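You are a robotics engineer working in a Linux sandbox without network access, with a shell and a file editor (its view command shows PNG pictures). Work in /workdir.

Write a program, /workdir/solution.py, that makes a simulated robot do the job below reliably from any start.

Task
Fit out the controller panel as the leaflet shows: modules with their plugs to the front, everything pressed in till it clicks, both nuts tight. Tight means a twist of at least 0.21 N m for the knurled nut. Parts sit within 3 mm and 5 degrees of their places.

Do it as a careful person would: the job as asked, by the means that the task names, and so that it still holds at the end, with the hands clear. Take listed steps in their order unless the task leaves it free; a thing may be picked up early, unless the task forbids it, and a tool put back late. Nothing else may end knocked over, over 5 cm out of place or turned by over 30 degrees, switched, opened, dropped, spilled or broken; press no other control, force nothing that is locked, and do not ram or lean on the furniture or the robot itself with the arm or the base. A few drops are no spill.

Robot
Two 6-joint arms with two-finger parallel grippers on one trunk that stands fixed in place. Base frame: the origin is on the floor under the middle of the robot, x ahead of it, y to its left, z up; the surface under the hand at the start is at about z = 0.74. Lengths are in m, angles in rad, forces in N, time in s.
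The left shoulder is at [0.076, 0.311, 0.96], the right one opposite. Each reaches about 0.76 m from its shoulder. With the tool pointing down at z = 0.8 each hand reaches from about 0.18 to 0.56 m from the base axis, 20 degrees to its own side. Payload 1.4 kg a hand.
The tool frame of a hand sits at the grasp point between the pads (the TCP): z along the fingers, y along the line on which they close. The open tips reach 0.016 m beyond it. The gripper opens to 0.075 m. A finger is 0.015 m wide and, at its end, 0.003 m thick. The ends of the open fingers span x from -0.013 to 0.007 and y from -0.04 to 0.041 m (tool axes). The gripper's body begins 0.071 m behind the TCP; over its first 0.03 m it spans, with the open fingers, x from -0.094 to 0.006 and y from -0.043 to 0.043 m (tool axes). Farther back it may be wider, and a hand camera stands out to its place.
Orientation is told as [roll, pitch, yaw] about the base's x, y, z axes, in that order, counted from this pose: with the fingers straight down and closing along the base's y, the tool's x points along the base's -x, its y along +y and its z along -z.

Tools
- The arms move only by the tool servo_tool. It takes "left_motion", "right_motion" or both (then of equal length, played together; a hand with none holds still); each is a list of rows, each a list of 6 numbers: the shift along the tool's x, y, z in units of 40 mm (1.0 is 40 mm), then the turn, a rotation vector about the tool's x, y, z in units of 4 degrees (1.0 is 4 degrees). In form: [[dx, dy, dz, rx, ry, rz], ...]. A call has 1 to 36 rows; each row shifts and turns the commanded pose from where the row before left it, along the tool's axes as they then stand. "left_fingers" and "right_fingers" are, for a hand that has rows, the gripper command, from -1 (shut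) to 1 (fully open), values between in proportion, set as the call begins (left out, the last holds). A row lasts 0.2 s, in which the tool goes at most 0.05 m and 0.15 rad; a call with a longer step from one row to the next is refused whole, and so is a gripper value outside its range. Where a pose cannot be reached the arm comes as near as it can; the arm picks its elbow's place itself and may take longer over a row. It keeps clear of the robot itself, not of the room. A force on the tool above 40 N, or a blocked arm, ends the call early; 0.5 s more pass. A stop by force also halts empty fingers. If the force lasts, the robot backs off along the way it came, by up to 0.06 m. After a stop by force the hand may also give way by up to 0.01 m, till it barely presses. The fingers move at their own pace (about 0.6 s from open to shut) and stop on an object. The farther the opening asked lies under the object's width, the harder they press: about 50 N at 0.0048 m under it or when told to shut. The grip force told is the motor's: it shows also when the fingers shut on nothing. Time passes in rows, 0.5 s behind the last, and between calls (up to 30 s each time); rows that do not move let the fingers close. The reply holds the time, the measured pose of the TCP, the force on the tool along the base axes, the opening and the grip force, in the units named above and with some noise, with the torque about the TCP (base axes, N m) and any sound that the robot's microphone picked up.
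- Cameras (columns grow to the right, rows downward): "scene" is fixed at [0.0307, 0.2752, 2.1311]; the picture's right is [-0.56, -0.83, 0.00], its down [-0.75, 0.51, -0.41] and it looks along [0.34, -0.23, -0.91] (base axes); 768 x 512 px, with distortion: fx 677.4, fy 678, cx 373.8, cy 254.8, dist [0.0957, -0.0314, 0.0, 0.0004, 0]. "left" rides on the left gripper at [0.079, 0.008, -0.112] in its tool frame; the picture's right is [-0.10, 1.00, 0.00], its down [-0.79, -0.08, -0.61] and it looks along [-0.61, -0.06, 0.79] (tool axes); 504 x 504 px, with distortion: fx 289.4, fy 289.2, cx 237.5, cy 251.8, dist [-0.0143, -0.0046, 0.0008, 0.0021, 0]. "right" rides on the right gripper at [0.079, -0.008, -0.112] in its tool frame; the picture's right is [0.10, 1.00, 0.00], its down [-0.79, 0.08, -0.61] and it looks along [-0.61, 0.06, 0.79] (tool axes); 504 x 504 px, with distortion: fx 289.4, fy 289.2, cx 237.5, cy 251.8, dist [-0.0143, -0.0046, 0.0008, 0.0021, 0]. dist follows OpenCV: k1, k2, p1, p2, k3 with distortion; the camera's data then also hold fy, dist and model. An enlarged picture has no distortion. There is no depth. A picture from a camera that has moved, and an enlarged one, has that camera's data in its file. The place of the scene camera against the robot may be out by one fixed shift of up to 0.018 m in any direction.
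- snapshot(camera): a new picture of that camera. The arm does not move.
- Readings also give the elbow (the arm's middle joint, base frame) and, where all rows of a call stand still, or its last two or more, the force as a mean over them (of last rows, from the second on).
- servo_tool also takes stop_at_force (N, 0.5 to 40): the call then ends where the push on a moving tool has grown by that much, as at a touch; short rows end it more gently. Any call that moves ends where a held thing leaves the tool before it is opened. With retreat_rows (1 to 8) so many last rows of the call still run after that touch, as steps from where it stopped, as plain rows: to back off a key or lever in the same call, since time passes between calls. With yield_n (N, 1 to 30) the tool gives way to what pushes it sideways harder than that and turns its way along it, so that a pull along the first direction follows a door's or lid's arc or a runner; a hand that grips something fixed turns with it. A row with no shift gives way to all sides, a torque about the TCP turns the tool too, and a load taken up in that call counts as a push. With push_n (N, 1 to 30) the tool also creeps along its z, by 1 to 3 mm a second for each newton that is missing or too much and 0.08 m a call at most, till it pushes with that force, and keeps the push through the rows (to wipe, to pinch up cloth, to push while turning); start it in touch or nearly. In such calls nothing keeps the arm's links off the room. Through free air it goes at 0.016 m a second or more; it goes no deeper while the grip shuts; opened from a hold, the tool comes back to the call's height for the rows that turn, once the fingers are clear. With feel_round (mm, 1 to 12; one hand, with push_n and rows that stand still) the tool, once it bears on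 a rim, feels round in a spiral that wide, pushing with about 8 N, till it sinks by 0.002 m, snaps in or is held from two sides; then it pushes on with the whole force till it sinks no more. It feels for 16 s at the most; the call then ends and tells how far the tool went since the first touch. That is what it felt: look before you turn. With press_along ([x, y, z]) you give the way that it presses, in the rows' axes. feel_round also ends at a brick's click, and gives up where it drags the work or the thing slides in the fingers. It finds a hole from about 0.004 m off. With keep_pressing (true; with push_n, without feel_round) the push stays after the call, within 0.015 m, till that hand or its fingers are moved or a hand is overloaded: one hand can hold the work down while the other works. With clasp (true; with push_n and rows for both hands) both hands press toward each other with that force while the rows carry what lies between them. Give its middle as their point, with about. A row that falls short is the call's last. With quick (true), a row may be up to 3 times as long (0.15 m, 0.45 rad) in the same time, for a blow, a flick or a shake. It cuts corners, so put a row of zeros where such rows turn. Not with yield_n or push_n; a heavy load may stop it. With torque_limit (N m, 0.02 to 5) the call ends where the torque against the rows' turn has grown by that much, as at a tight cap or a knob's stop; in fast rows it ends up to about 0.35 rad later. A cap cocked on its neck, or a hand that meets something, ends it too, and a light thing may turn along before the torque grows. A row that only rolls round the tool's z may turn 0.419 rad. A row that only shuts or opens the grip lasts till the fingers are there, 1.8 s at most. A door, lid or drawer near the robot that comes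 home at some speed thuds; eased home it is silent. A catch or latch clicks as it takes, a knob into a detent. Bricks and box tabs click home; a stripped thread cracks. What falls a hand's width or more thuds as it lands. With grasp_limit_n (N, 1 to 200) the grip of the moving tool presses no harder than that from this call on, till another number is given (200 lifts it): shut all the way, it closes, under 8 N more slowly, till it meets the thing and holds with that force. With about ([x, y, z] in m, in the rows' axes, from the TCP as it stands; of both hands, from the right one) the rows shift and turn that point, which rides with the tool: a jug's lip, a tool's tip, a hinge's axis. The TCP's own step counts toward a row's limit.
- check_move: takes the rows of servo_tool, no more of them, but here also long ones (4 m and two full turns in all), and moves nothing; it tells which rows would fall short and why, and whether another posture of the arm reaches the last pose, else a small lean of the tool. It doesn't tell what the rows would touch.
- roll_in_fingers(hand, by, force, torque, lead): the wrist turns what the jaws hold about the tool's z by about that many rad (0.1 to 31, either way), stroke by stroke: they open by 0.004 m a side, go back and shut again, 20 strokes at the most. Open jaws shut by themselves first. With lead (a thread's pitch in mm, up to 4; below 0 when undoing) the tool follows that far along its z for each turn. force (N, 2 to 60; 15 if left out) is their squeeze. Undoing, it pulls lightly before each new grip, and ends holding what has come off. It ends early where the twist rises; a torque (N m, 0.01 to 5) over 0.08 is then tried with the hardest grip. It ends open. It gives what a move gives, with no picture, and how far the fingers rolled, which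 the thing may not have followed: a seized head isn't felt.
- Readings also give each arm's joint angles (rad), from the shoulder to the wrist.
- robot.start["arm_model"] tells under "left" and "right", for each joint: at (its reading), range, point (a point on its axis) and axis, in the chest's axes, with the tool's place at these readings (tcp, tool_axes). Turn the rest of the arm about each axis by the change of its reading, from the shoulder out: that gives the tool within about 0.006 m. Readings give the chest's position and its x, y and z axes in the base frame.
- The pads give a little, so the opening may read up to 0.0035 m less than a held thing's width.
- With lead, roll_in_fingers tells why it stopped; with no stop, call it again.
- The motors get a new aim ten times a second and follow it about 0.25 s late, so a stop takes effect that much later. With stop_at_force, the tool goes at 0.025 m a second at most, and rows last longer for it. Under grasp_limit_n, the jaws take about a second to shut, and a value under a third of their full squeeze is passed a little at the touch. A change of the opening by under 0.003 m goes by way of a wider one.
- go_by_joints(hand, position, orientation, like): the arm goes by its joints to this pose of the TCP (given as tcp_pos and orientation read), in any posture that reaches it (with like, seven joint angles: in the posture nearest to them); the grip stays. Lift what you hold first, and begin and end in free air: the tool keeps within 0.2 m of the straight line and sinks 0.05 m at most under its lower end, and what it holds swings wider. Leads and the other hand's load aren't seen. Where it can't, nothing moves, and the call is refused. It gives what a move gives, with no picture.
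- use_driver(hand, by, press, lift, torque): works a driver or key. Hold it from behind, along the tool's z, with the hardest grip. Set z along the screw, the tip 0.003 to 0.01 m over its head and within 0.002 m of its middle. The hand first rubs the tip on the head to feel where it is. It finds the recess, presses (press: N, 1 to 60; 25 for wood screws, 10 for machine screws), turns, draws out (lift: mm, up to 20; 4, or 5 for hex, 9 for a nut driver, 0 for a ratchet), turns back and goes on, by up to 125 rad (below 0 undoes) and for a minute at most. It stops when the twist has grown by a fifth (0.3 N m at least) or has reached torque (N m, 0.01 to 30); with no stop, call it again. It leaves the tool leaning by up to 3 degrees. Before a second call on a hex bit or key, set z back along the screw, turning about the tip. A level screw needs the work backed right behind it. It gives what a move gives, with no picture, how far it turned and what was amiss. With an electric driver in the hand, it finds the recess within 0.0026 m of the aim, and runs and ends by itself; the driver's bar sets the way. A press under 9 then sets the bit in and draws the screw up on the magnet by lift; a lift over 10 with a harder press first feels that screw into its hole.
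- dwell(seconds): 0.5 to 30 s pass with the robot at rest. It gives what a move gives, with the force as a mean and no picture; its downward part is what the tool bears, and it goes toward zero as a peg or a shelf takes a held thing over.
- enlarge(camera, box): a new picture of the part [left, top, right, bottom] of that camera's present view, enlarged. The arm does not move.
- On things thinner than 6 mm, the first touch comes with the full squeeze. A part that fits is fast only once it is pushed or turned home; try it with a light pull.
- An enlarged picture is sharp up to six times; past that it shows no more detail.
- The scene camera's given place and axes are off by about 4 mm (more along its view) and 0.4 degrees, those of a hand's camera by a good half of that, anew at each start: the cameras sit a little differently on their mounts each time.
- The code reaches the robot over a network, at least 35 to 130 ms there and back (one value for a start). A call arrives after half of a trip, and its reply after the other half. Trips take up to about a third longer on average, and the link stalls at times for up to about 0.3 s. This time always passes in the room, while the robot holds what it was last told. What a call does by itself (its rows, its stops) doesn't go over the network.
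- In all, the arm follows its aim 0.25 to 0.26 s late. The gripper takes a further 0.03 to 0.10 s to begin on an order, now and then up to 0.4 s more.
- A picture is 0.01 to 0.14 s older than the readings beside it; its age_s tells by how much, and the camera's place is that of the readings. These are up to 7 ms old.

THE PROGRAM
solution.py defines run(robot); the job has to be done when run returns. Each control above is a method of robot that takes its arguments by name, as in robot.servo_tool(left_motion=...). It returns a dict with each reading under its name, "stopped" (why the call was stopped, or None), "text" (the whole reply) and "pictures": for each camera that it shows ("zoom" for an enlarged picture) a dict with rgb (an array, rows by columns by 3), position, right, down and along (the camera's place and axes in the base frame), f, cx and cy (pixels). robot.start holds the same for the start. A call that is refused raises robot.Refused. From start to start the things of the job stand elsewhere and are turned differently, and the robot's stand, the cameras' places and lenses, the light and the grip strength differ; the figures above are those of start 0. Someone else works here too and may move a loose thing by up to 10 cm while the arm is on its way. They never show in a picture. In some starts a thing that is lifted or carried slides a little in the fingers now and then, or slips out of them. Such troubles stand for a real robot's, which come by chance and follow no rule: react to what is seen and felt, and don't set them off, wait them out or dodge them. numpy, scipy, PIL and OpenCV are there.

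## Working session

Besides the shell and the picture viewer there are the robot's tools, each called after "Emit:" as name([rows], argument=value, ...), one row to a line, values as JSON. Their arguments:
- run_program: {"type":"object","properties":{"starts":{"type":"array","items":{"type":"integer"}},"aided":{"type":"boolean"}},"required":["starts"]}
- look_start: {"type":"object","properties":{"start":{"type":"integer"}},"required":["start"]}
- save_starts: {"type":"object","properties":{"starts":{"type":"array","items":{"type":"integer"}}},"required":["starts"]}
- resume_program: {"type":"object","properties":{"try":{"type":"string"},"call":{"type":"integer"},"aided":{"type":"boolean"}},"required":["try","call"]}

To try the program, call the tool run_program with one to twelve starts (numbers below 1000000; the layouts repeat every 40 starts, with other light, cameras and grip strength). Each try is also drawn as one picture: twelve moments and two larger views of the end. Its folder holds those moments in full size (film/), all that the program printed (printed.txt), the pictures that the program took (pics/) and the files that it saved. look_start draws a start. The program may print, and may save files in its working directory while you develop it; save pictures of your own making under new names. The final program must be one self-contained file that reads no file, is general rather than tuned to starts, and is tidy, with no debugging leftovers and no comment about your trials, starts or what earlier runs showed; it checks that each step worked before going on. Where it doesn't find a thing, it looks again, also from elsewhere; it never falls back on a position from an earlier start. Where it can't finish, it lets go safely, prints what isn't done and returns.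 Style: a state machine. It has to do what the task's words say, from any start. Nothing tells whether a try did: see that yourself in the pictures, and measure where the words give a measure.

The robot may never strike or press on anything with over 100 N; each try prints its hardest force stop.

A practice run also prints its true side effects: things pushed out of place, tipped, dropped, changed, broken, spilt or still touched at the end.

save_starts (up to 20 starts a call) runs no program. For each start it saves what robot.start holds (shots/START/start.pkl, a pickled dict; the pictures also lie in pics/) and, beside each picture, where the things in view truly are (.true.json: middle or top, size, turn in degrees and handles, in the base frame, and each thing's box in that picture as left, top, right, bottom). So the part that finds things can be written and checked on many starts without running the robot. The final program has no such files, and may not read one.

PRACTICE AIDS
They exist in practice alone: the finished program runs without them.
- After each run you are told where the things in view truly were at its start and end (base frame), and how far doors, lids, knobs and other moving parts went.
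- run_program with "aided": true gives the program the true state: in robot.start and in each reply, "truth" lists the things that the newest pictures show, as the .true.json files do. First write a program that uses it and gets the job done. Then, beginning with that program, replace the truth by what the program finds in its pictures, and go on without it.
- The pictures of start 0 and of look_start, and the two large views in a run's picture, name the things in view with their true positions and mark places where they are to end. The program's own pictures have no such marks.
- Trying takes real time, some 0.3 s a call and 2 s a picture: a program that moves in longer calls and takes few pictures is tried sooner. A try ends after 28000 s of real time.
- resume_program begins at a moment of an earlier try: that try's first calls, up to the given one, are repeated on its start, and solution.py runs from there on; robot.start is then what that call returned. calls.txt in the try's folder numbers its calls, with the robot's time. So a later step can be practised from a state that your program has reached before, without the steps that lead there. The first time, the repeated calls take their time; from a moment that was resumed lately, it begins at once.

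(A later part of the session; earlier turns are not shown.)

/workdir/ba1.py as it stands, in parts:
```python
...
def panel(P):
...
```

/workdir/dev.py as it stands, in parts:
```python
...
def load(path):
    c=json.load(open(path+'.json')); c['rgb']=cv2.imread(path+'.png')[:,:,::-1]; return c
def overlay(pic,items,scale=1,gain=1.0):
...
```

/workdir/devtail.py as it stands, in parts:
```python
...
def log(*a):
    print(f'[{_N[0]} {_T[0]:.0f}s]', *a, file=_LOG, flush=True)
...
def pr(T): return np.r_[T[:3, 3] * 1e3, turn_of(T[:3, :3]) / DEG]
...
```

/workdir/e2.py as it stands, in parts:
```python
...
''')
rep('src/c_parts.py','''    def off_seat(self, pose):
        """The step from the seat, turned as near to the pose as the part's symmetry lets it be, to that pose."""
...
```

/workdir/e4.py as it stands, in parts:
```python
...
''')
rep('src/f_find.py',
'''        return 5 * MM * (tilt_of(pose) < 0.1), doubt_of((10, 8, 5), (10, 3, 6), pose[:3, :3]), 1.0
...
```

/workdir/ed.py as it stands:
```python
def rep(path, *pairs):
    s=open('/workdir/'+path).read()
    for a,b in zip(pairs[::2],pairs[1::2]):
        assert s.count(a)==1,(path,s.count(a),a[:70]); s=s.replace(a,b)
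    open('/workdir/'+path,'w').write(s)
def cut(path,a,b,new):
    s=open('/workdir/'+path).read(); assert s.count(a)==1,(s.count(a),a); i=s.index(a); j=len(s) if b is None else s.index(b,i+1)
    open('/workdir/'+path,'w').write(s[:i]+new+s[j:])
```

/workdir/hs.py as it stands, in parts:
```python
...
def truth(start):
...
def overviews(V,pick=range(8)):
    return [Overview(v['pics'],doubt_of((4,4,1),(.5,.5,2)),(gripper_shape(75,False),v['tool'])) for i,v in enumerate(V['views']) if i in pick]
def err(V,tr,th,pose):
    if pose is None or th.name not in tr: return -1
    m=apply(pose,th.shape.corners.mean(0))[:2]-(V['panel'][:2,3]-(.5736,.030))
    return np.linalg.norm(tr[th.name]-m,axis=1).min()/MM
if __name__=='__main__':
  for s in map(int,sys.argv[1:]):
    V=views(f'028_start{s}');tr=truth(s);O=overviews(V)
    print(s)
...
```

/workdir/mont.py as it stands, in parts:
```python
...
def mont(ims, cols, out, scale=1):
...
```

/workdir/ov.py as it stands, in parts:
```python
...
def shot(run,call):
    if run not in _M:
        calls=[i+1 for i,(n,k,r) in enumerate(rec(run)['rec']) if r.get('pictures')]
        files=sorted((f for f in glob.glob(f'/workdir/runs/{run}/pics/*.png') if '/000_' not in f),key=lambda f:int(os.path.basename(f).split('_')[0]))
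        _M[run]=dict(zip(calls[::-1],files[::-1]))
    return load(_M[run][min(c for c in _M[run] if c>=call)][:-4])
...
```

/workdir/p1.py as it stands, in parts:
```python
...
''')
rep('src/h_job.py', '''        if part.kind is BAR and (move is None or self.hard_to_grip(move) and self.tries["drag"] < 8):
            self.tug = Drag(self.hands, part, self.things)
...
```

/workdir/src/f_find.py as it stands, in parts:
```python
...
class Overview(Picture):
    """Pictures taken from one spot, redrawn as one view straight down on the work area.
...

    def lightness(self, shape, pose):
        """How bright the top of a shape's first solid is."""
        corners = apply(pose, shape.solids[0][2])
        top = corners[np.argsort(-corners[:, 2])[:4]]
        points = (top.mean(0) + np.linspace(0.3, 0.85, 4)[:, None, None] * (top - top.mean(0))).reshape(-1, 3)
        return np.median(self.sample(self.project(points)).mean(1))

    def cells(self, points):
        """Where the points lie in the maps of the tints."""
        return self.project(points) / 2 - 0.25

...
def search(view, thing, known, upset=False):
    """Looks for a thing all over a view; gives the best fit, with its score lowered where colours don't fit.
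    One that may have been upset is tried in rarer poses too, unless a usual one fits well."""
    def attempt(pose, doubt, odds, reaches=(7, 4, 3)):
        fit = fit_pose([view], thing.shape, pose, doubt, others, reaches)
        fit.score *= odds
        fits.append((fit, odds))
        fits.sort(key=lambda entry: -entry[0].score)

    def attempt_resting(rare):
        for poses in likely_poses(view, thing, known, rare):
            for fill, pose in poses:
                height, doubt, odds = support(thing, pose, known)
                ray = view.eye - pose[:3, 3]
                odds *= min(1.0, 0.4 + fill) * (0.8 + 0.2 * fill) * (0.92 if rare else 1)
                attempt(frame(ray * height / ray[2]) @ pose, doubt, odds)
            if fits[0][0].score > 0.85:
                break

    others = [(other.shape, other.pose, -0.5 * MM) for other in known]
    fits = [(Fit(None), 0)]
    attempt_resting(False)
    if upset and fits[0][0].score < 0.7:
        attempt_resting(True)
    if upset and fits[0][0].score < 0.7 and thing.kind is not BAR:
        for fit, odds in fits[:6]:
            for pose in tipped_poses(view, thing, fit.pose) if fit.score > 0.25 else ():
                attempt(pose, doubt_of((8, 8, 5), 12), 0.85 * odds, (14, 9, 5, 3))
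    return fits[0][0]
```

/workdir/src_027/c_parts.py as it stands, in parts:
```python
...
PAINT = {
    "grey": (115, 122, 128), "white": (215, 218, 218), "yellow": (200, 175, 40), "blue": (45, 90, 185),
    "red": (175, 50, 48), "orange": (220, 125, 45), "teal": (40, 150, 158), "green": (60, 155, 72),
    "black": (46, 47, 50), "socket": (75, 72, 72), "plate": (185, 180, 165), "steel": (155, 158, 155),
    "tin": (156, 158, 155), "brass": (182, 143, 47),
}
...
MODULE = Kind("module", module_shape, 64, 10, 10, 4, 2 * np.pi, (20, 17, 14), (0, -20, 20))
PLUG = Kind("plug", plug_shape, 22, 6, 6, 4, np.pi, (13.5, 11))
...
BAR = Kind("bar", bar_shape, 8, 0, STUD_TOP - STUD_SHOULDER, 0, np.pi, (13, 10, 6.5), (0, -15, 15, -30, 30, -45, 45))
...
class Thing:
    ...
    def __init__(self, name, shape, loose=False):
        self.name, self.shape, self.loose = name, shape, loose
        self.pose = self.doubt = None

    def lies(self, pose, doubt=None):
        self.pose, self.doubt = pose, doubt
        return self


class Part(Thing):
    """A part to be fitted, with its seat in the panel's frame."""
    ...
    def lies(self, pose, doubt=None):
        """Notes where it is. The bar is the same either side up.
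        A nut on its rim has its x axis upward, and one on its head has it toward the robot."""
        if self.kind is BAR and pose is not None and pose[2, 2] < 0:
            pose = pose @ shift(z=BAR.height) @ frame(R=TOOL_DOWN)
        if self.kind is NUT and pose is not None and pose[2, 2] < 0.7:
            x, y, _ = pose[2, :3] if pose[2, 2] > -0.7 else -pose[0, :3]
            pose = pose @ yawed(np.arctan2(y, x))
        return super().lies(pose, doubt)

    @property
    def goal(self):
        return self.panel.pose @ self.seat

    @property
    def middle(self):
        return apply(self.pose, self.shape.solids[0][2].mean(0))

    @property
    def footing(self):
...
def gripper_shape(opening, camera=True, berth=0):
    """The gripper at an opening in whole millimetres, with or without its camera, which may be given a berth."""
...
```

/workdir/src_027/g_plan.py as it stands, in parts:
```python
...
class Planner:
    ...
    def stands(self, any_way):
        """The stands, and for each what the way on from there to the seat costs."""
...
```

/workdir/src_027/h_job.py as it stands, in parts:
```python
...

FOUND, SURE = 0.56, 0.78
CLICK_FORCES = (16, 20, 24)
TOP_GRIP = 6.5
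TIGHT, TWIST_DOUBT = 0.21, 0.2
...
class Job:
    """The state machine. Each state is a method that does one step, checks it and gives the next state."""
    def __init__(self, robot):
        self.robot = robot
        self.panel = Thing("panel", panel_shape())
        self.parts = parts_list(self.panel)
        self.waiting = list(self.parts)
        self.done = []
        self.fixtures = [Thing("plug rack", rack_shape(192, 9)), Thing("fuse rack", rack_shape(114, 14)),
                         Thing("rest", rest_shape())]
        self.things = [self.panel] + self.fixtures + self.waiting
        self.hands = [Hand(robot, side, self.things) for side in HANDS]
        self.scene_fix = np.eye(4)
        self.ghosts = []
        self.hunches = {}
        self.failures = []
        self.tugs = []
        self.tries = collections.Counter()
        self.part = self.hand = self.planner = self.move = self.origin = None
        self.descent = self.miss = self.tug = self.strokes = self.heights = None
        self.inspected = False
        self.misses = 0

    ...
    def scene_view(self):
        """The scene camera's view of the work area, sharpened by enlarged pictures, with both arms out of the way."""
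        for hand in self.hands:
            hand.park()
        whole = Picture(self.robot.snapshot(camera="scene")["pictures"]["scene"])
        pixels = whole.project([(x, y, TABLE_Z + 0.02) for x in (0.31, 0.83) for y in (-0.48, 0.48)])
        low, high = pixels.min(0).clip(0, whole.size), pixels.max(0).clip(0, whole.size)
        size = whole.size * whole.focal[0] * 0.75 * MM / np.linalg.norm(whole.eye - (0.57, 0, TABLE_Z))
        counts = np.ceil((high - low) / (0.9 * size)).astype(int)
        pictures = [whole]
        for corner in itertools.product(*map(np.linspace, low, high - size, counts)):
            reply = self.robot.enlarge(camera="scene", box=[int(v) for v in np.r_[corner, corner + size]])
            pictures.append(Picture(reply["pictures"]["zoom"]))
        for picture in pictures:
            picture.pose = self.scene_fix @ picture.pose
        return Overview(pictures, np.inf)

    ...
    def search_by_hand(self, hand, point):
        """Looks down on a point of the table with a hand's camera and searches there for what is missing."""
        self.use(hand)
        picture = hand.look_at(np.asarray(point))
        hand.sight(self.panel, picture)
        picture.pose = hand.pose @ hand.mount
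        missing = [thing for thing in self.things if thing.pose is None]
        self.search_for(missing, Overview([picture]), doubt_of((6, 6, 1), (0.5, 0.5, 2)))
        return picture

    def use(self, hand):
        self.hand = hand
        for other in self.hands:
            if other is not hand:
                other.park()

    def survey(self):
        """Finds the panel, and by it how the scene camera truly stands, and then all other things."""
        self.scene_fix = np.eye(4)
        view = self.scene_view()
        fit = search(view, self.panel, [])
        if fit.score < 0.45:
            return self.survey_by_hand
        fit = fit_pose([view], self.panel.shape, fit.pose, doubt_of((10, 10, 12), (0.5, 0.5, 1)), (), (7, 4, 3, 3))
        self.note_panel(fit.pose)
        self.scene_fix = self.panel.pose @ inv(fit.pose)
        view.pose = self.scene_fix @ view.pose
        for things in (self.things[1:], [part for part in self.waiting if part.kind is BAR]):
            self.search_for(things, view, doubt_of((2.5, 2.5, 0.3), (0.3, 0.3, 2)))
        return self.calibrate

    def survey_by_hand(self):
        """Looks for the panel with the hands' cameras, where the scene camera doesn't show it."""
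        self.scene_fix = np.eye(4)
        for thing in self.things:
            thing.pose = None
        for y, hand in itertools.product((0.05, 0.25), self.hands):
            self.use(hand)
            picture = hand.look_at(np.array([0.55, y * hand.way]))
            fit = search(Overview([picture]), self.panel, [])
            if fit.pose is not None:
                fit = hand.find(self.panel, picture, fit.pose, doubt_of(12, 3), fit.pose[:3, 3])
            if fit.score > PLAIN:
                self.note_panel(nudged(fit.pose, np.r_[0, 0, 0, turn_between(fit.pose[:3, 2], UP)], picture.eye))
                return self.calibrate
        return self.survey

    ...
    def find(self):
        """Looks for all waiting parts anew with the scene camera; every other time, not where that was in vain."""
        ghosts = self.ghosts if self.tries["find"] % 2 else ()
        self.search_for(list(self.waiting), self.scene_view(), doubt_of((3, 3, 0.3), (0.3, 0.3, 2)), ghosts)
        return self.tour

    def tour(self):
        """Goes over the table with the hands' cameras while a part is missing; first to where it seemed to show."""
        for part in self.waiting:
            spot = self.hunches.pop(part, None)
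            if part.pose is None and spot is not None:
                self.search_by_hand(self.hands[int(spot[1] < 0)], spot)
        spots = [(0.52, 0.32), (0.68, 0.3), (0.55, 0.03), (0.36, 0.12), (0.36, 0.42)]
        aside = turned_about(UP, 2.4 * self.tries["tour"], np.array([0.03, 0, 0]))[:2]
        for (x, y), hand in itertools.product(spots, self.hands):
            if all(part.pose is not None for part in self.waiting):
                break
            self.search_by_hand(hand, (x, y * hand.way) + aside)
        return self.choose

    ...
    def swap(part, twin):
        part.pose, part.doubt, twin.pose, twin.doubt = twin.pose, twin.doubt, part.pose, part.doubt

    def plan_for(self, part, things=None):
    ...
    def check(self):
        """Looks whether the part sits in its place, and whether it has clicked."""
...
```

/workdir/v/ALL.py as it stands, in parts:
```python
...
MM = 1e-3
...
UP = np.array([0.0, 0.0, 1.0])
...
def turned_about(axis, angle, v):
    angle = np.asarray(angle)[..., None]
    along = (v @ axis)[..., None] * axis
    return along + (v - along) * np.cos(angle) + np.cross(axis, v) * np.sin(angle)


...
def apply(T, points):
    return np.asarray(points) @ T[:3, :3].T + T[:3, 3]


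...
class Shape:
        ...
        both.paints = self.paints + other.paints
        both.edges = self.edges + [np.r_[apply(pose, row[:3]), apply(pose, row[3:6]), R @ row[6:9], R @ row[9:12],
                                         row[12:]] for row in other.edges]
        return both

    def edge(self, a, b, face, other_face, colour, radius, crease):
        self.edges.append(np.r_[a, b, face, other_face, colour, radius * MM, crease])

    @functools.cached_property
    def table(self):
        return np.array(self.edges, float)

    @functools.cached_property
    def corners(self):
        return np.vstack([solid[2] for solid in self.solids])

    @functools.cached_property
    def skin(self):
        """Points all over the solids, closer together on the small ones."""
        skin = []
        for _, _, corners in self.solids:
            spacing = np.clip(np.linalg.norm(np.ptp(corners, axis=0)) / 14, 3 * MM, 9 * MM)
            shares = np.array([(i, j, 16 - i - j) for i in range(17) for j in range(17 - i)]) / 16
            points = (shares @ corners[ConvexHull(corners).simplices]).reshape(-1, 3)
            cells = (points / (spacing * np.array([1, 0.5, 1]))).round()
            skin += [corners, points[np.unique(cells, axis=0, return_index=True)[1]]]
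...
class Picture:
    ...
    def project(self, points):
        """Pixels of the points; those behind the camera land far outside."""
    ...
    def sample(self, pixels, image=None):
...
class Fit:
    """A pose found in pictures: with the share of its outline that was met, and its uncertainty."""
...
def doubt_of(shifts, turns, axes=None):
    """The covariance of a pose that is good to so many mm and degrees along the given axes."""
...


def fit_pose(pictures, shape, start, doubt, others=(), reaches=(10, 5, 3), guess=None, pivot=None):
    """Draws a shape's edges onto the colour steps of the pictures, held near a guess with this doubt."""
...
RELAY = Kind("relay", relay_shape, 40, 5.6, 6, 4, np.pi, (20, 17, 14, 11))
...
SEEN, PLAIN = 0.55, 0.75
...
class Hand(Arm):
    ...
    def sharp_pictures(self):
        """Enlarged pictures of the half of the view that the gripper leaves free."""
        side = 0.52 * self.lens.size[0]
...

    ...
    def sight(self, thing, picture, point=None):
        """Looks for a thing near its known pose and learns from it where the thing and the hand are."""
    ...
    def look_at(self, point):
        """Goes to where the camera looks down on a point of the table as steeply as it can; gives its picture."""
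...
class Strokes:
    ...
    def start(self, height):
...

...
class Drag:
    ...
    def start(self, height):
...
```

```bash
cd /workdir && grep -n "doubt" src/g_plan.py | head; cat > e.py <<'E'
from ed import *
cut('src/f_find.py','    def lightness(self','    def cells(self','''    def lightness(self, shape, pose):
        """How bright the top of a shape's first solid is against the mat around it."""
        corners = apply(pose, shape.solids[0][2])
        top = corners[np.argsort(-corners[:, 2])[:4]]
        points = (top.mean(0) + np.linspace(0.3, 0.85, 4)[:, None, None] * (top - top.mean(0))).reshape(-1, 3)
        return np.percentile(self.sample(self.project(points)).mean(1) / self.sample(self.cells(points), self.level), 70)

''')
rep('src/f_find.py',
'''        fit = fit_pose([view], thing.shape, pose, doubt, others, reaches)
        fit.score *= odds''','''        fit = view.fit(thing, pose, doubt, known, reaches)
        fit.score *= odds''',
'''    others = [(other.shape, other.pose, -0.5 * MM) for other in known]
    fits = [(Fit(None), 0)]''','''    fits = [(Fit(None), 0)]''',
'''    def lightness(self''','''    def fit(self, thing, pose, doubt, known, reaches=(7, 4, 3)):
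        others = [(other.shape, other.pose, -0.5 * MM) for other in known]
        return fit_pose([self], thing.shape, pose, doubt, others + self.cover, reaches)

    def lightness(self''')
open('src/f_find.py','a').write('''

def search_views(views, thing, known, upset=False):
    """The best fit of a thing in any of the views, as far as the other views of the hands bear it out; and its view."""
    best = Fit(None), None
    for view in views:
        fit = search(view, thing, known, upset)
        if fit.score > best[0].score:
            checks = [other.fit(thing, fit.pose, fit.doubt + view.doubt + other.doubt, known)
                      for other in views if other.cover and other is not view]
            fit.score *= np.average([1] + [min(1, check.score / PLAIN) for check in checks],
                                    weights=[fit.count] + [check.count for check in checks])
            if len(views) > 1 and not view.cover:
                fit.score *= 0.9
        if fit.score > best[0].score:
            best = fit, view
        if best[0].score > 0.85:
            break
    return best
''')
cut('src/h_job.py','        return Overview(pictures, np.inf)','    def use(self, hand):','''        return Overview(pictures, doubt_of((3, 3, 0.3), (0.3, 0.3, 2)))

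    def hand_view(self, hand, point):
        """A hand camera's view down on a point of the table, set right by what it shows of the panel; and its picture."""
        self.use(hand)
        picture = hand.look_at(np.asarray(point))
        hand.sight(self.panel, picture)
        picture.pose = hand.pose @ hand.mount
        gripper = gripper_shape(round(hand.opening), False), hand.pose
        return Overview([picture] + hand.sharp_pictures(), doubt_of((4, 4, 0.7), (0.5, 0.5, 2)), gripper), picture

    def all_views(self):
        """Views of the table from both hands, from near to far, and from the scene camera."""
        aside = turned_about(UP, 2.4 * self.tries["find"], np.array([0.02, 0, 0]))[:2] * (self.tries["find"] > 1)
        return [self.hand_view(hand, (x, y * hand.way) + aside)[0] for hand in self.hands[::-1]
                for x, y in ((0.42, 0.25), (0.57, 0.3), (0.7, 0.3))] + [self.scene_view()]

    def search_for(self, things, views, ghosts=()):
        """Searches the views for the things and notes those that they show. The larger ones come first, and a part
        that fits only poorly waits till the others have taken their places. Grey parts are sought as white ones."""
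        order = ["module", "rack", "bar", "relay", "fuse", "plug", "nut", "rest"]
        old = {thing: thing.pose for thing in things}
        for thing in things:
            thing.pose = None
        queue = sorted(things, key=lambda thing: order.index(thing.name.split()[-1]))
        for number, thing in enumerate(queue):
            known = [other for other in self.things if other.pose is not None] + list(ghosts)
            lost = bool(self.tries["find"] or self.misses > 1) and thing.name == self.part.name
            likeness = next((part for part in self.parts if part.name == thing.name.replace("grey", "white")), thing)
            fit, view = search_views(views, likeness, known, lost)
            least = FOUND - 0.04 * min(self.tries["find"], 3) * (old[thing] is None) if thing.loose else 0.35
            if thing.loose and 0.35 < fit.score < SURE and number < len(things) - 1:
                queue.append(thing)
            elif fit.score > least:
                thing.lies(fit.pose, fit.doubt + view.doubt)
                thing.lightness = view.lightness(thing.shape, fit.pose)
            elif fit.score > 0.35:
                self.hunches[thing] = fit.pose[:2, 3]
        for thing, pose in old.items():
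            if thing.pose is None and pose is not None and not any(
                    other.pose is not None and other.loose and np.linalg.norm(other.pose[:3, 3] - pose[:3, 3]) < 15 * MM
                    for other in self.things):
                thing.pose = pose
        for kind in (MODULE, PLUG):
            self.tell_grey_from_white([part for part in self.waiting
                                       if part.kind is kind and part.colour in ("grey", "white")])

    def tell_grey_from_white(self, pair):
        if len(pair) == 2:
            grey, white = (BETWEEN_GREY_AND_WHITE if part.pose is None else part.lightness for part in pair)
            if grey > white:
                self.swap(*pair)

    def search_by_hand(self, hand, point):
        """Searches around a point of the table for what is missing; gives the picture."""
        view, picture = self.hand_view(hand, point)
        self.search_for([thing for thing in self.things if thing.pose is None], [view])
        return picture

''')
rep('src/h_job.py',
'FOUND, SURE = 0.56, 0.78\n','FOUND, SURE = 0.56, 0.78\nBETWEEN_GREY_AND_WHITE = 1.68\n',
'''        """Finds the panel, and by it how the scene camera truly stands, and then all other things."""''',
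'''        """Finds the panel, and by it how the scene camera truly stands."""''',
'''        fit = fit_pose([view], self.panel.shape, fit.pose, doubt_of((10, 10, 12), (0.5, 0.5, 1)), (), (7, 4, 3, 3))
''','''        fit = view.fit(self.panel, fit.pose, doubt_of((10, 10, 12), (0.5, 0.5, 1)), (), (7, 4, 3, 3))
''',
'''        view.pose = self.scene_fix @ view.pose
        for things in (self.things[1:], [part for part in self.waiting if part.kind is BAR]):
            self.search_for(things, view, doubt_of((2.5, 2.5, 0.3), (0.3, 0.3, 2)))
''','',
'''        for thing in self.things:
            thing.pose = None
        for y, hand''','''        self.panel.pose = None
        for y, hand''',
'''            picture = hand.look_at(np.array([0.55, y * hand.way]))
            fit = search(Overview([picture]), self.panel, [])
''','''            view, picture = self.hand_view(hand, (0.55, y * hand.way))
            fit = search(view, self.panel, [])
''',
'''        hand.sight(self.panel, picture)
        picture.pose = hand.pose @ hand.mount
        gripper''','''        if self.panel.pose is not None:
            hand.sight(self.panel, picture)
        picture.pose = hand.pose @ hand.mount
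        gripper''',
'''            self.use(hand)
            view, picture = self.hand_view(hand, (0.55''','''            view, picture = self.hand_view(hand, (0.55''',
'''                return self.survey_by_hand
        return self.tour
''','''                return self.survey_by_hand
        return self.take_stock

    def take_stock(self):
        """Finds all things on the table; the bar once more, when it is known what it may rest on."""
        views = self.all_views()
        for things in (self.things[1:], [part for part in self.waiting if part.kind is BAR]):
            self.search_for(things, views)
        return self.tour
''',
'''        """Looks for all waiting parts anew with the scene camera; every other time, not where that was in vain."""
        ghosts = self.ghosts if self.tries["find"] % 2 else ()
        self.search_for(list(self.waiting), self.scene_view(), doubt_of((3, 3, 0.3), (0.3, 0.3, 2)), ghosts)
''','''        """Looks for all waiting parts anew; every other time, not where that was in vain."""
        self.search_for(list(self.waiting), self.all_views(), self.ghosts if self.tries["find"] % 2 else ())
''',
'''        spots = [(0.52, 0.32), (0.68, 0.3), (0.55, 0.03), (0.36, 0.12), (0.36, 0.42)]''',
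'''        spots = [(0.55, 0.03), (0.64, 0.45), (0.68, 0.15), (0.33, 0.08), (0.4, 0.47)]''',
'''        part.pose, part.doubt, twin.pose, twin.doubt = twin.pose, twin.doubt, part.pose, part.doubt
''','''        for note in ("pose", "doubt", "lightness"):
            vars(part)[note], vars(twin)[note] = vars(twin)[note], vars(part)[note]
''')
rep('src/c_parts.py','self.pose = self.doubt = None\n','self.pose = self.doubt = self.lightness = None\n')
E
python e.py; cat t21.py
```

```text
"""replay the survey of logged runs with the present code; compare with the truth and the log"""
from ov import *
import re
class Rb:
    Refused=ValueError
    def __init__(s,run):
        s.run=run; s.R=rec(run); s.start=dict(s.R['start']); s.start['pictures']={c:load(f'runs/{run}/pics/000_{c}') for c in ('left','right','scene')}
        s.i=next(i for i,(n,k,r) in enumerate(s.R['rec']) if n=='snapshot' and k['camera']=='scene')
    def snapshot(s,camera): s.i+=1; return {'pictures':{'scene':shot(s.run,s.i)}}
    def enlarge(s,camera,box): s.i+=1; return {'pictures':{'zoom':shot(s.run,s.i)}}
for run in sys.argv[1:]:
    j=Job(Rb(run))
    for h in j.hands: h.parked=True
    t=time.time(); j.survey()
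    line=next(l for l in open(f'runs/{run}/log.txt') if 'panel [' in l); old=[]
    for e in line.split(']',1)[1].split('|'):
        m=re.match(r'\s*([a-z ]+?) (None|\[(.*)\])',e); old.append((m[1],None if m[2]=='None' else np.array(m[3].split(),float)))
    out=[]
    for th in j.things:
        c=[p for n,p in old if n==th.name and p is not None]
        if th.pose is None: out.append(f'{th.name} NONE'+(' (was found)' if len(c)==sum(n==th.name for n,p in old) else ''))
        elif not c or min(np.linalg.norm(p[:3]-th.pose[:3,3]*1e3) for p in c)>3: out.append(f'{th.name} {pr(th.pose).round()} was {[p[:3] for p in c]}')
    print(run,f'{time.time()-t:.0f}s',' | '.join(out),flush=True)
```

```bash
cd /workdir && cat > e.py <<'E'
from ed import *
rep('src/h_job.py',
'''        for kind in (MODULE, PLUG):
            self.tell_grey_from_white([part for part in self.waiting
                                       if part.kind is kind and part.colour in ("grey", "white")])

    def tell_grey_from_white(self, pair):
        if len(pair) == 2:
            grey, white = (BETWEEN_GREY_AND_WHITE if part.pose is None else part.lightness for part in pair)
            if grey > white:
                self.swap(*pair)
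''','''
    def tell_grey_from_white(self, kind):
        """Of a grey and a white part, the lighter is the white one; one alone is judged by what lies midway."""
        pair = [part for part in self.waiting if part.kind is kind and part.colour in ("grey", "white")]
        if len(pair) == 2:
            grey, white = (self.midway[kind] if part.pose is None else part.lightness for part in pair)
            if grey > white:
                self.swap(*pair)
            if all(part.pose is not None for part in pair) and abs(np.log(grey / white)) > 0.15:
                self.midway[kind] = np.sqrt(grey * white)
''',
'''        for thing, pose in old.items():
''','''        for kind in self.midway:
            self.tell_grey_from_white(kind)
        for thing, pose in old.items():
''',
'BETWEEN_GREY_AND_WHITE = 1.68\n','',
'        self.ghosts = []\n','        self.midway = {MODULE: 1.68, PLUG: 1.68}\n        self.ghosts = []\n')
E
python e.py; cat > ht.py <<'E'
"""replay take_stock on the collected views"""
from hs import *
class Rb:
    Refused=ValueError
    def __init__(s,run):
        s.run=run; s.R=rec(run); s.start=dict(s.R['start']); s.start['pictures']={c:load(f'runs/{run}/pics/000_{c}') for c in ('left','right','scene')}
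        s.i=next(i for i,(n,k,r) in enumerate(s.R['rec']) if n=='snapshot' and k['camera']=='scene')
    def snapshot(s,camera): s.i+=1; return {'pictures':{'scene':shot(s.run,s.i)}}
    def enlarge(s,camera,box): s.i+=1; return {'pictures':{'zoom':shot(s.run,s.i)}}
def job(s,pick=(0,1,2,4,5,6)):
    run=f'028_start{s}';V=views(run);j=Job(Rb(run))
    for h in j.hands: h.parked=True
    j.scene_fix=V['fix'];j.panel.lies(V['panel'],doubt_of(.15,.07))
    return j,V,overviews(V,pick)+[j.scene_view()]
_sv=search_views
LOG=[]
def _logged(views,thing,known,upset=False):
    f,v=_sv(views,thing,known,upset);LOG.append((thing.name,f,views.index(v) if v else -1));return f,v
import dev; dev.search_views=_logged
if __name__=='__main__':
  for s in map(int,sys.argv[1:]):
    j,V,O=job(s);tr=truth(s);j.all_views=lambda:O;LOG.clear()
    t=time.time();j.take_stock();out=[]
    for th in j.things[1:]:
        e=err(V,tr,th,th.pose);f=[(f,i) for n,f,i in LOG if f.pose is not None and th.pose is not None and np.linalg.norm(f.pose[:3,3]-th.pose[:3,3])<5e-3]
        nm=''.join(w[0] for w in th.name.split())
        out.append(f'{th.name} NONE' if th.pose is None else f'{nm}{f[-1][0].score*100:.0f}v{f[-1][1]}'+(f' BAD({e:.0f})' if e>4 else '')+(f'L{th.lightness:.2f}' if th.name[:5] in('grey ','white') else '')+(str(th.pose[:2,3].round(2)) if 'nut' in nm or nm=='bn' else ''))
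    print(s,f'{time.time()-t:.0f}s',len(LOG),' '.join(out),flush=True)
E
(python ht.py 177 56 173 174 89 43 > v/o1.txt 2>&1 &) ; python ht.py 172 99 161 162 88 164 > v/o2.txt 2>&1; sleep 20; cat v/o1.txt v/o2.txt
```

```text
177 79s 29 pr92v3 fr93v0 r70v2 gm92v3L1.57 wm77v4L2.26 ym90v4 bm83v5 rm93v4 gp74v4L1.42 wp99v3L2.11 yp85v3 bp92v3 rp96v3 or82v3 tr73v0 tr73v1 or71v1 yf93v0 gf97v0 rf91v0 tb88v1 bn86v0[ 0.54 -0.38] bn87v1[ 0.57 -0.31]
56 62s 29 pr95v3 BAD(13) fr96v0 BAD(11) r50v2 gm87v4 BAD(10)L1.53 wm86v4 BAD(12)L1.87 ym95v4 BAD(16) bm88v4 BAD(13) rm81v4 BAD(12) gp77v3 BAD(14)L1.31 wp99v3 BAD(11)L2.09 yp93v3 BAD(16) bp95v3 BAD(13) rp96v3 BAD(10) or74v1 BAD(15) tr72v1 BAD(12) tr66v0 BAD(17) or72v0 BAD(10) yf96v0 BAD(10) gf94v0 BAD(12) rf90v0 BAD(9) tb89v0 BAD(11) bn88v1[ 0.69 -0.37] bn85v0[ 0.43 -0.29]
173 66s 28 pr86v3 fr93v1 r61v0 gm90v3L1.55 wm92v4L1.99 ym93v3 bm85v3 rm80v4 gp84v6L1.35 wp100v3L2.05 yp91v3 bp86v3 rp97v3 or78v1 tr68v0 tr68v6 or64v0 yf93v1 gf98v0 rf95v0 tb95v1 bn87v0[ 0.57 -0.36] bn85v2[ 0.62 -0.29]
174 63s 29 pr88v3 fr89v0 r69v6 gm90v3L1.38 wm89v4L1.79 ym89v4 bm87v5 rm87v5 gp79v4L1.34 wp99v3L1.97 yp94v3 bp88v3 rp93v3 or76v6 tr75v6 tr70v6 or68v0 yf89v0 gf98v0 rf89v0 tb97v1 bn88v1[ 0.56 -0.35] bn80v2[ 0.74 -0.28]
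89 63s 28 pr95v4 fr89v0 r48v2 gm84v4L1.31 wm93v4L1.83 ym91v4 bm87v4 rm90v4 gp73v3L1.30 wp98v3L2.04 yp92v3 bp95v4 rp96v3 or68v6 tr80v0 tr73v0 or62v6 yf89v0 gf97v0 rf87v0 tb97v1 bn85v0[ 0.41 -0.24] bn85v1[ 0.58 -0.33]
172 66s 28 pr95v3 fr91v1 r57v2 gm95v3L1.43 wm95v4L1.86 ym91v4 bm81v4 rm88v5 gp86v6L1.27 wp99v3L1.97 yp93v3 bp95v3 rp97v3 or65v0 tr71v0 tr65v0 or71v0 yf91v1 gf97v0 rf92v0 tb85v2 bn87v1[ 0.57 -0.36] bn88v1[ 0.56 -0.3 ]
99 71s 29 pr93v3 fr98v0 r71v2 gm87v3L1.55 wm86v4L1.91 ym81v4 bm87v4 rm94v4 gp76v3L1.25 wp100v3L2.04 yp93v3 bp93v3 rp97v3 or77v0 tr72v1 tr69v0 or75v0 yf98v0 gf97v0 rf87v0 tb89v1 bn85v0[ 0.54 -0.38] bn86v1[ 0.6 -0.4]
161 66s 28 pr90v3 fr96v0 r53v6 gm89v3L1.46 wm89v5L1.97 ym85v3 bm89v5 rm83v5 gp83v4L1.44 wp99v3L1.89 yp94v3 bp90v3 rp97v3 or73v0 tr66v6 tr63v0 or64v1 yf96v0 gf97v0 rf91v1 tb93v2 bn86v0[ 0.57 -0.37] bn85v1[ 0.68 -0.39]
162 59s 28 pr94v3 fr96v0 r68v2 gm91v3L1.60 wm81v4L1.85 ym94v3 bm93v5 rm93v4 gp82v3L1.31 wp99v3L1.96 yp93v3 bp94v3 rp96v3 or65v0 tr74v0 tr66v0 or59v1 yf96v0 gf97v0 rf90v0 tb96v1 bn85v0[ 0.43 -0.32] bn87v1[ 0.64 -0.4 ]
88 60s 28 pr96v4 fr97v0 r65v6 gm90v3L1.44 wm90v4L1.81 ym89v4 bm86v4 rm82v4 gp87v4L1.38 wp100v3L2.01 yp93v3 bp96v4 rp96v3 or63v0 tr65v6 tr66v6 or61v6 yf97v0 gf97v0 rf85v0 tb95v1 bn86v0[ 0.45 -0.24] bn88v2[ 0.63 -0.32]
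164 64s 28 pr87v3 fr91v0 r76v2 gm89v3L1.60 wm78v6L2.52 ym89v3 bm91v4 rm91v4 gp85v6L1.40 wp99v3L2.09 yp94v3 bp87v3 rp97v3 or71v0 tr69v6 tr67v6 or65v0 yf91v0 gf98v0 rf92v0 tb90v2 bn83v2[ 0.64 -0.33] bn87v1[ 0.57 -0.35]
```

```bash
cd /workdir && cat v/o1.txt | tail -1 | cut -c1-400; cat > e5.py <<'E'
from ht import *
for s in (56,177,174): print(s,pr(views(f'028_start{s}')['panel']))
ims=[]
for s in (162,88):
    j,V,O=job(s,(0,1))
    known=[j.panel]
    for th in [t for t in j.parts if t.kind is RELAY]:
        f=search(O[0],th,known);g=O[0].fit(th,f.pose,doubt_of(1,1),known);known.append(th.lies(f.pose))
        print(s,th.name,f.score,g.score,f.count)
        c=O[0].project(apply(f.pose,[0,0,.02])).astype(int)
        im=overlay(O[0],[(th.shape,f.pose)],3)[3*c[1]-150:3*c[1]+150,3*c[0]-150:3*c[0]+150];ims.append(im)
mont(ims,4,'v/a.png',1)
E
python e5.py
```

```text
43 73s 29 pr86v3 fr97v0 r58v2 gm84v4L1.49 wm87v4L1.80 ym82v5 bm88v5 rm83v4 gp85v6L1.37 wp99v3L2.02 yp94v3 bp86v3 rp95v3 or75v1 tr72v6 tr68v6 or69v6 yf97v0 gf97v0 rf91v1 tb96v1 bn86v1[ 0.63 -0.39] bn85v1[ 0.58 -0.36]
56 [567.5   32.73 740.     0.     0.     2.42]
177 [575.99  41.43 740.     0.     0.    -0.3 ]
174 [585.96  26.4  740.     0.     0.     0.1 ]
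162 orange relay 0.6493093959916009 0.6788747351693507 51
162 teal relay 0.7548984985488884 0.743417878416059 39
162 teal relay 0.6577256531003479 0.684043136611437 37
162 orange relay 0.6173519607295026 0.6375157113475848 54
88 orange relay 0.6305127417228955 0.6594456463402607 54
88 teal relay 0.6285750861836964 0.6594869690895262 56
88 teal relay 0.6109568611255831 0.631837904356923 33
88 orange relay 0.583638903259419 0.6032506839987146 52
```

View /workdir/v/a.png

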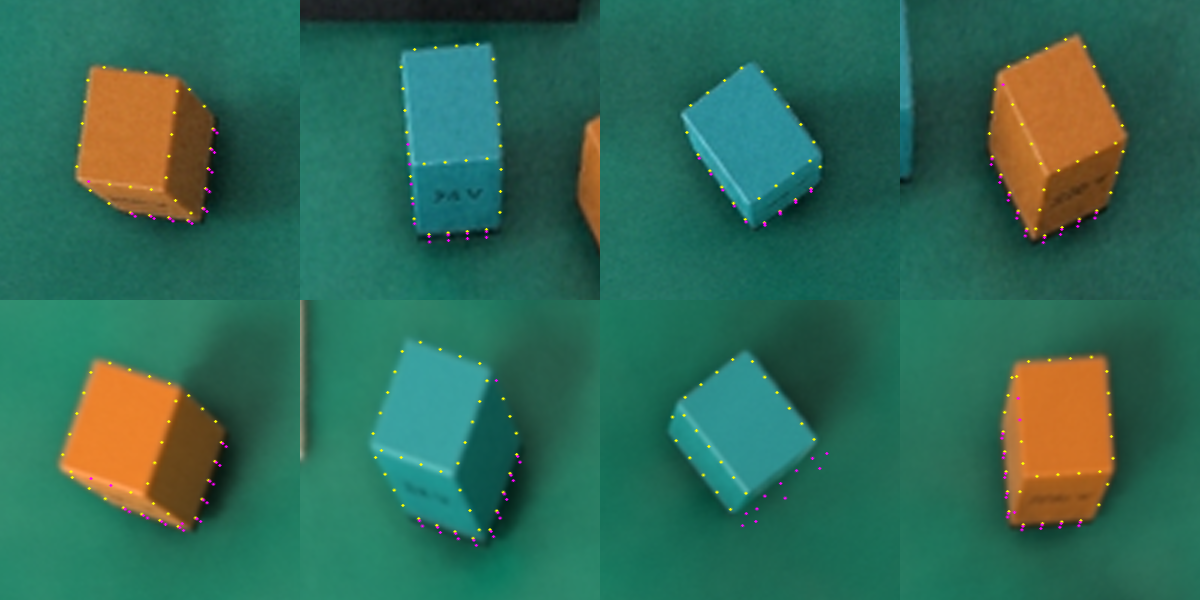

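```bash
cd /workdir && cat > e5.py <<'E'
from ht import *
ims=[]
for s in (56,177,173):
    j=Job(Rb(f'028_start{s}'))
    for h in j.hands: h.parked=True
    v=j.scene_view();f=search(v,j.panel,[]);print(s,v.eye,f.score,pr(f.pose))
    g=f
    for k in range(4):
        g=v.fit(j.panel,g.pose,doubt_of((10,10,12),(.5,.5,1 if k==0 else 3)),(),(7,4,3,3) if k==0 else (14,9,5,3));print('  ',round(g.score,2),pr(g.pose))
        if k in(0,3):
            c=v.project(g.pose[:3,3]).astype(int);ims.append(overlay(v,[(j.panel.shape,g.pose)])[max(0,c[1]-250):c[1]+250,c[0]-280:c[0]+280])
mont(ims,2,'v/a.png',.9)
E
python e5.py; grep -n "panel" runs/028_start56/log.txt | head -12 | cut -c1-170
```

```text
2:[7 7s]    search panel 0.00
3:[7 7s]     panel None | plug rack None | fuse rack None | rest None | grey module None | white module None | yellow module None | blue module None | red module None | g
6:[9 32s]    search panel 0.40
7:[9 32s]    fit#0 panel 0.90/512 d [-6.7 -0.4 10.1 -1.9 -1.5 -1.2] prior [12. 12. 12.  3.  3.  3.] post [0.3 0.1 0.4 0.1 0.2 0.1] 0.0s
12:[15 43s]    fit#3 panel 0.91/483 d [17.2 -5.7  8.6 -1.4 -2.   0.6] prior [28.7 25.7 21.3  3.1  3.6  3.2] post [0.3 0.2 0.3 0.1 0.2 0.1] 0.3s
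13:[17 46s]    fit#4 panel 0.93/674 d [ -3.1 -10.1   0.9  -1.4  -0.2  -0.6] prior [3.7 5.  2.1 0.5 0.5 0.6] post [0.1 0.  0.1 0.1 0.1 0. ] 0.4s
16:[24 61s]    fit#7 panel 0.94/511 d [-5.8  5.4  0.6  1.4  1.5 -0. ] prior [28.5 26.3 22.5  3.2  3.6  3.2] post [0.2 0.2 0.3 0.1 0.2 0.1] 0.0s
17:[26 64s]    fit#8 panel 0.95/700 d [ 5.5 -4.7 -0.1 -0.8 -0.2 -0.3] prior [3.3 3.4 2.4 0.5 0.5 0.3] post [0.1 0.1 0.1 0.1 0.1 0. ] 0.4s
19:[28 68s]    fit#9 panel 0.94/309 d [-3.7 -1.8 -0.4  0.1  0.3 -0.2] prior [6.8 6.7 6.  0.6 0.7 0.7] post [0.5 0.7 0.8 0.2 0.2 0.1] 0.0s
20:[32 70s]    fit#10 panel 0.97/263 d [ 0.1 -3.4 -1.9 -0.2 -0.1 -0. ] prior [3.6 2.7 2.6 0.3 0.4 0.3] post [0.4 0.5 0.6 0.2 0.2 0.1] 0.0s
21:[36 73s]    fit#11 panel 0.92/95 d [ 1.3 -1.9 -1.4 -0.2 -0.1 -0. ] prior [2.7 2.6 2.3 0.3 0.3 0.3] post [0.7 0.7 0.9 0.2 0.2 0.2] 0.0s
22:[40 76s]    fit#12 panel 0.97/183 d [-0.9  1.2  1.   0.1 -0.   0.2] prior [2.9 2.2 2.2 0.3 0.3 0.4] post [0.5 0.6 0.7 0.2 0.2 0.1] 0.0sTraceback (most recent call last):
  File "/workdir/e5.py", line 6, in <module>
    v=j.scene_view();f=search(v,j.panel,[]);print(s,v.eye,f.score,pr(f.pose))
                                                                  ~~^^^^^^^^
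  File "/workdir/dev.py", line 20, in pr
    def pr(T): return np.r_[T[:3,3]*1e3,turn_of(T[:3,:3])/DEG]
                            ~^^^^^^
TypeError: 'NoneType' object is not subscriptable
```

View /workdir/v/a.png

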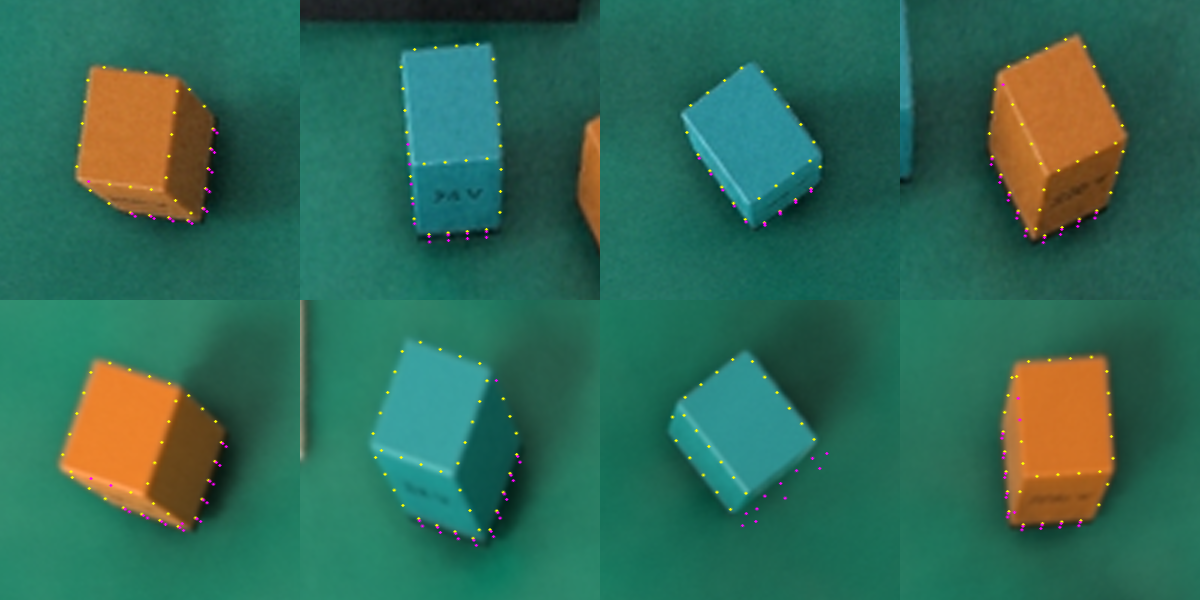

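```bash
cd /workdir && cat > e.py <<'E'
from ed import *
rep('src/h_job.py',
'''            likeness = next((part for part in self.parts if part.name == thing.name.replace("grey", "white")), thing)
            fit, view = search_views(views, likeness, known, lost)
''','''            fit, view = search_views(views, thing.from_afar if thing.loose else thing, known, lost)
''',
'''        that fits only poorly waits till the others have taken their places. Grey parts are sought as white ones."""''',
'''        that fits only poorly waits till the others have taken their places."""''')
rep('src/c_parts.py',
'''    @property
    def goal(self):''','''    @functools.cached_property
    def from_afar(self):
        """The part as it is sought: grey looks like white in a dimmer light, and a relay's black rim doesn't show."""
        part = Part(self.kind, self.colour.replace("grey", "white"), self.panel, 0, 0, 0)
        if self.kind is RELAY:
            part.shape.edges = [edge for edge in part.shape.edges if tuple(edge[12:15]) != PAINT["black"]]
        return part

    @property
    def goal(self):''')
E
python e.py; cat devtail.py | head -120; cat plan_toss.py; cat plan.py
```

```text
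# ======== development instrumentation (not part of the final program)
import pickle as _pickle, time as _time, traceback as _tb
_LOG = open('log.txt', 'w'); _REC = []; _N = [0]; _T = [0.0]; _LOOKS = []
np.set_printoptions(precision=1, suppress=True, linewidth=220)
def log(*a):
    print(f'[{_N[0]} {_T[0]:.0f}s]', *a, file=_LOG, flush=True)
def md(v): return np.r_[v[:3] * 1e3, v[3:] / DEG]
def pr(T): return np.r_[T[:3, 3] * 1e3, turn_of(T[:3, :3]) / DEG]
_STD = ('t:', 'left_', 'right_', 'chest ', 'left joints', 'right joints')
class Spy:
    def __init__(s, robot): s._r = robot; s.start = robot.start; s.Refused = robot.Refused
    def __getattr__(s, name):
        def call(**k):
            r = getattr(s._r, name)(**k); _N[0] += 1; _T[0] = r.get('t', _T[0])
            for shot in r.get('pictures', {}).values(): shot['call'] = _N[0]
            _REC.append((name, k, {a: b if a != 'pictures' else {c: {e: f for e, f in d.items() if e != 'rgb'} for c, d in b.items()} for a, b in r.items()}))
            extra = [l for l in r['text'].split('\n') if l and not l.startswith(_STD + ('stops so far',))]
            if (extra and name not in ('snapshot', 'enlarge')) or r['stopped']: log('   >>', name, r['stopped'], ' | '.join(extra)[:400])
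            return r
        return call
_pinit = Picture.__init__
def _pi(self, shot, *a, **k):
    _pinit(self, shot, *a, **k); self.call = shot.get('call', 0)
Picture.__init__ = _pi
_find = find_pose
def find_pose(pictures, shape, guess, doubt, pivot, others=(), **k):
    t = _time.process_time(); f = _find(pictures, shape, guess, doubt, pivot, others, **k)
    name = next((th.name for th in _THINGS if th.shape is shape), '?')
    own = apply(inv(guess), pivot)
    log(f'   fit#{len(_LOOKS)} {name} {f.score:.2f}/{f.count} d', md(np.r_[apply(f.pose, own) - pivot, gap(guess, f.pose)[3:]]), 'prior', md(np.sqrt(np.diag(doubt))), 'post', md(np.sqrt(np.diag(f.doubt))) if f.doubt is not None else None, f'{_time.process_time() - t:.1f}s')
    _LOOKS.append(dict(name=name, pics=[(p.call, p.pose.copy(), p.grain) for p in pictures], shape=(shape.solids, shape.edges), guess=guess, doubt=doubt, pivot=pivot, pose=f.pose, score=f.score, post=f.doubt, others=[(o.solids, T, s) for o, T, s in others]))
    return f
_correct = Arm.correct; _FIX = []
def _co(self, thing, fit, point):
    _FIX.append(dict(side=self.side, name=thing.name, q=self.q.copy(), sense=self.sense.copy(), seen=inv(self.pose) @ fit.pose, pose=thing.pose.copy(), post=fit.doubt, point=point, call=_N[0], aim=self.aim.copy()))
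    return _correct(self, thing, fit, point)
Arm.correct = _co
_THINGS = []
_hinit = Hand.__init__
def _hi(self, robot, side, things):
    global _THINGS
    _THINGS = things; _hinit(self, robot, side, things)
Hand.__init__ = _hi
def _desc(m, part):
    if m is None: return 'NONE'
    G = m.target @ m.held; lean = np.degrees(np.arccos(-G[2, 2])); hd = lambda T: np.degrees(np.arctan2(-T[0, 1], T[1, 1]))
    tip = apply(m.held, FINGER_TIP * MM) / MM
    return (f"{m.hand.side} lean {lean:.0f} " + (f"from {hd(part.pose @ m.entry):.0f} " if part.pose is not None else '') + f"to {hd(G):.0f} tip {tip.round(0)} skew {np.degrees(np.linalg.norm(gap(m.entry, m.held)[3:])):.0f} "
            + (f'seat dz {(m.target[2, 3] - part.goal[2, 3]) / MM:.0f}' if np.linalg.norm(m.target[:2, 3] - part.goal[:2, 3]) < .01 else f'stand {pr(m.target)}') + f' cost {m.cost:.1f}')
def _wrap(name):
    inner = getattr(Job, name)
    def state(self):
        log(f'== {name}', self.part.name if self.part else ''); _STATE[:] = self, name
        t = _time.process_time(); nxt = inner(self); h = self.hand
        if name in ('survey', 'find', 'tour', 'look_around'):
            log('   ', ' | '.join(f'{th.name} {None if th.pose is None else pr(th.pose).round(0)}' for th in self.things if name == 'survey' or th is self.part or th.pose is None))
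        if name in ('plan', 'carry'): log('   ', self.part.name, _desc(self.move, self.part))
        if nxt == self.drag: log('    tug', self.tug.hand.side, 'tool', pr(self.tug.tool), 'hooked', self.tug.hooked, 'spot', self.tug.spot * 1e3, 'way', self.tug.way * 1e3, 'cost', round(self.tug.cost, 1), 'bar', pr(self.part.pose))
        if name in ('fitted', 'calibrate'): log('    errors', *[(a.side[0], (a.offsets(a.q, 0.) * 1e3).round(), (a.errors[18:] * 1e3).round()) for a in self.hands])
        if name == 'drag' and self.part.pose is not None: log('    bar now', pr(self.part.pose))
        if name == 'land' and self.miss is not None: log('    miss', md(self.miss), 'F', h.reading('wrist_force'))
        if name == 'push': log('    read', md(self.part.off_seat(h.pose @ h.hold)))
        if name == 'push' and h.heard('snap'): h.load_in_place()
        if name == 'regrip' and h.load: log('    regripped', round(h.opening, 1), 'depth', round(64 - apply(inv(h.hold), PAD * MM)[:, 2].min() * 1e3, 1), 'miss', md(self.miss))
        if name == 'pick' and h.load: log('    opening', round(h.opening, 1), 'hold vs plan', pr(self.move.held @ h.hold))
        if name in ('screw', 'reach_nut') and self.heights: log('    height', round(self.heights[-1], 2), 'start err', md(gap(self.strokes.start(self.heights[-1]), h.pose)))
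        if name == 'check' and self.part.pose is not None: log('    off seat', md(self.part.off_seat(self.part.pose)))
        if _time.process_time() - t > 4: log(f'    cpu {_time.process_time() - t:.0f}s')
        if _T[0] > _LIMIT[0]: raise SystemExit
        return nxt
    state.__name__ = name; setattr(Job, name, state)
_finish = Job.finish
def _skip(self):
    if not self.waiting or self.panel.pose is None or not _SKIP: return _finish(self)
    log('!!!! GIVING UP on', self.waiting[0].name); print('gave up on', self.waiting[0].name)
    self.tries.clear(); h = self.hand
    if h is not None:
        with contextlib.suppress(Trouble):
            if h.load: self.set_down()
        with contextlib.suppress(Trouble):
            h.load = None; h.send(h.q + h.lag[:, 0], min(h.opening + 12, 75), grasp_limit_n=200); h.glide([h.aloft(raised(h.pose, .03))], .5)
    p = self.waiting.pop(0)
    self.waiting[:] = [o for o in self.waiting if not (p.kind is MODULE and o.kind is PLUG and o.colour == p.colour)]
    return self.choose
_skip.__name__ = 'finish'; Job.finish = _skip
for _n, _f in list(vars(Job).items()):
    if callable(_f) and getattr(_f, '__code__', None) is not None and _f.__code__.co_argcount == 1 and _n not in ('run', 'scene_view', 'measure_nut', 'way_home') and not _n.startswith('_'): _wrap(_n)
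_search = search
def search(view, thing, known, upset=False):
    f = _search(view, thing, known, upset); log(f'   search {thing.name} {f.score:.2f}', *([] if f.pose is None or not upset else [f.count, (f.pose[:3, 3] * 1e3).round(), 'up', (f.pose[2, :3] * 100).round()])); return f
_lip = Hand.load_in_place
def _li(self):
    p = _lip(self); log('    in place', None if p is None else md(self.load.off_seat(p))); return p
Hand.load_in_place = _li
_tight = Strokes.tighten
def _ti(self):
    h = self.hand; n = len(_REC); ok = _tight(self); s = h.side
    log('    tighten', round(ok, 2), 'head', [round(np.degrees(r[s + '_orientation'][2]), 1) for _, _, r in _REC[n:]], 'open', [round(r[s + '_opening'] * 1e3, 1) for _, _, r in _REC[n:]], 'Tz', [r[s + '_wrist_torque'][2] for _, _, r in _REC[n:]]); return ok
Strokes.tighten = _ti
_dp = Descent.press
def _pp(self, force, step, steer=(0, 0), wiggle=0.0, twist=0.0):
    h = self.hand; a = h.pose; _dp(self, force, step, steer, wiggle, twist)
    W = np.linalg.solve(h.chain.jacobian(h.q, self.point).T, (h.aim - h.q - self.lead) * STIFFNESS)
    log(f'    pressed {h.side[0]} lean {np.degrees(np.arccos(-a[2, 2])):.0f} asked {force:.1f} step', np.asarray(step) * 1e3, 'got', W[:3], 'moved', md(gap(a, h.pose)))
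Descent.press = _pp
_sh = Job.still_home
def _shm(self, part):
    ok = _sh(self, part); log('    still home', part.name, ok, None if part.pose is None else md(part.off_seat(part.pose))); return ok
Job.still_home = _shm
_sc = Hand.sight_closely
def _scl(self, part, picture):
    a = part.pose; ok = _sc(self, part, picture)
    if np.linalg.norm(gap(a, part.pose)[3:]) > .5: log('    ATTITUDE changed', md(gap(a, part.pose)))
    return ok
Hand.sight_closely = _scl
_tr = Trouble.__init__
def _tro(self, *a): _tr(self, *a); log('    TROUBLE', *a)
Trouble.__init__ = _tro
_NU = [18, 19]
_PLAN = {2: [0, 2], 3: [3, 4], 6: [1, 3], 15: [0, 4], 17: _NU, 18: _NU, 19: [18], 0: _NU, 5: [18], 9: [17], 13: [17], 12: [17]}
_TOSS = set(_PLAN); _DROPS = set(); _SEED = 7
_PLAN = {}; _TOSS = set(); _DROPS = set(); _SEED = 0
```

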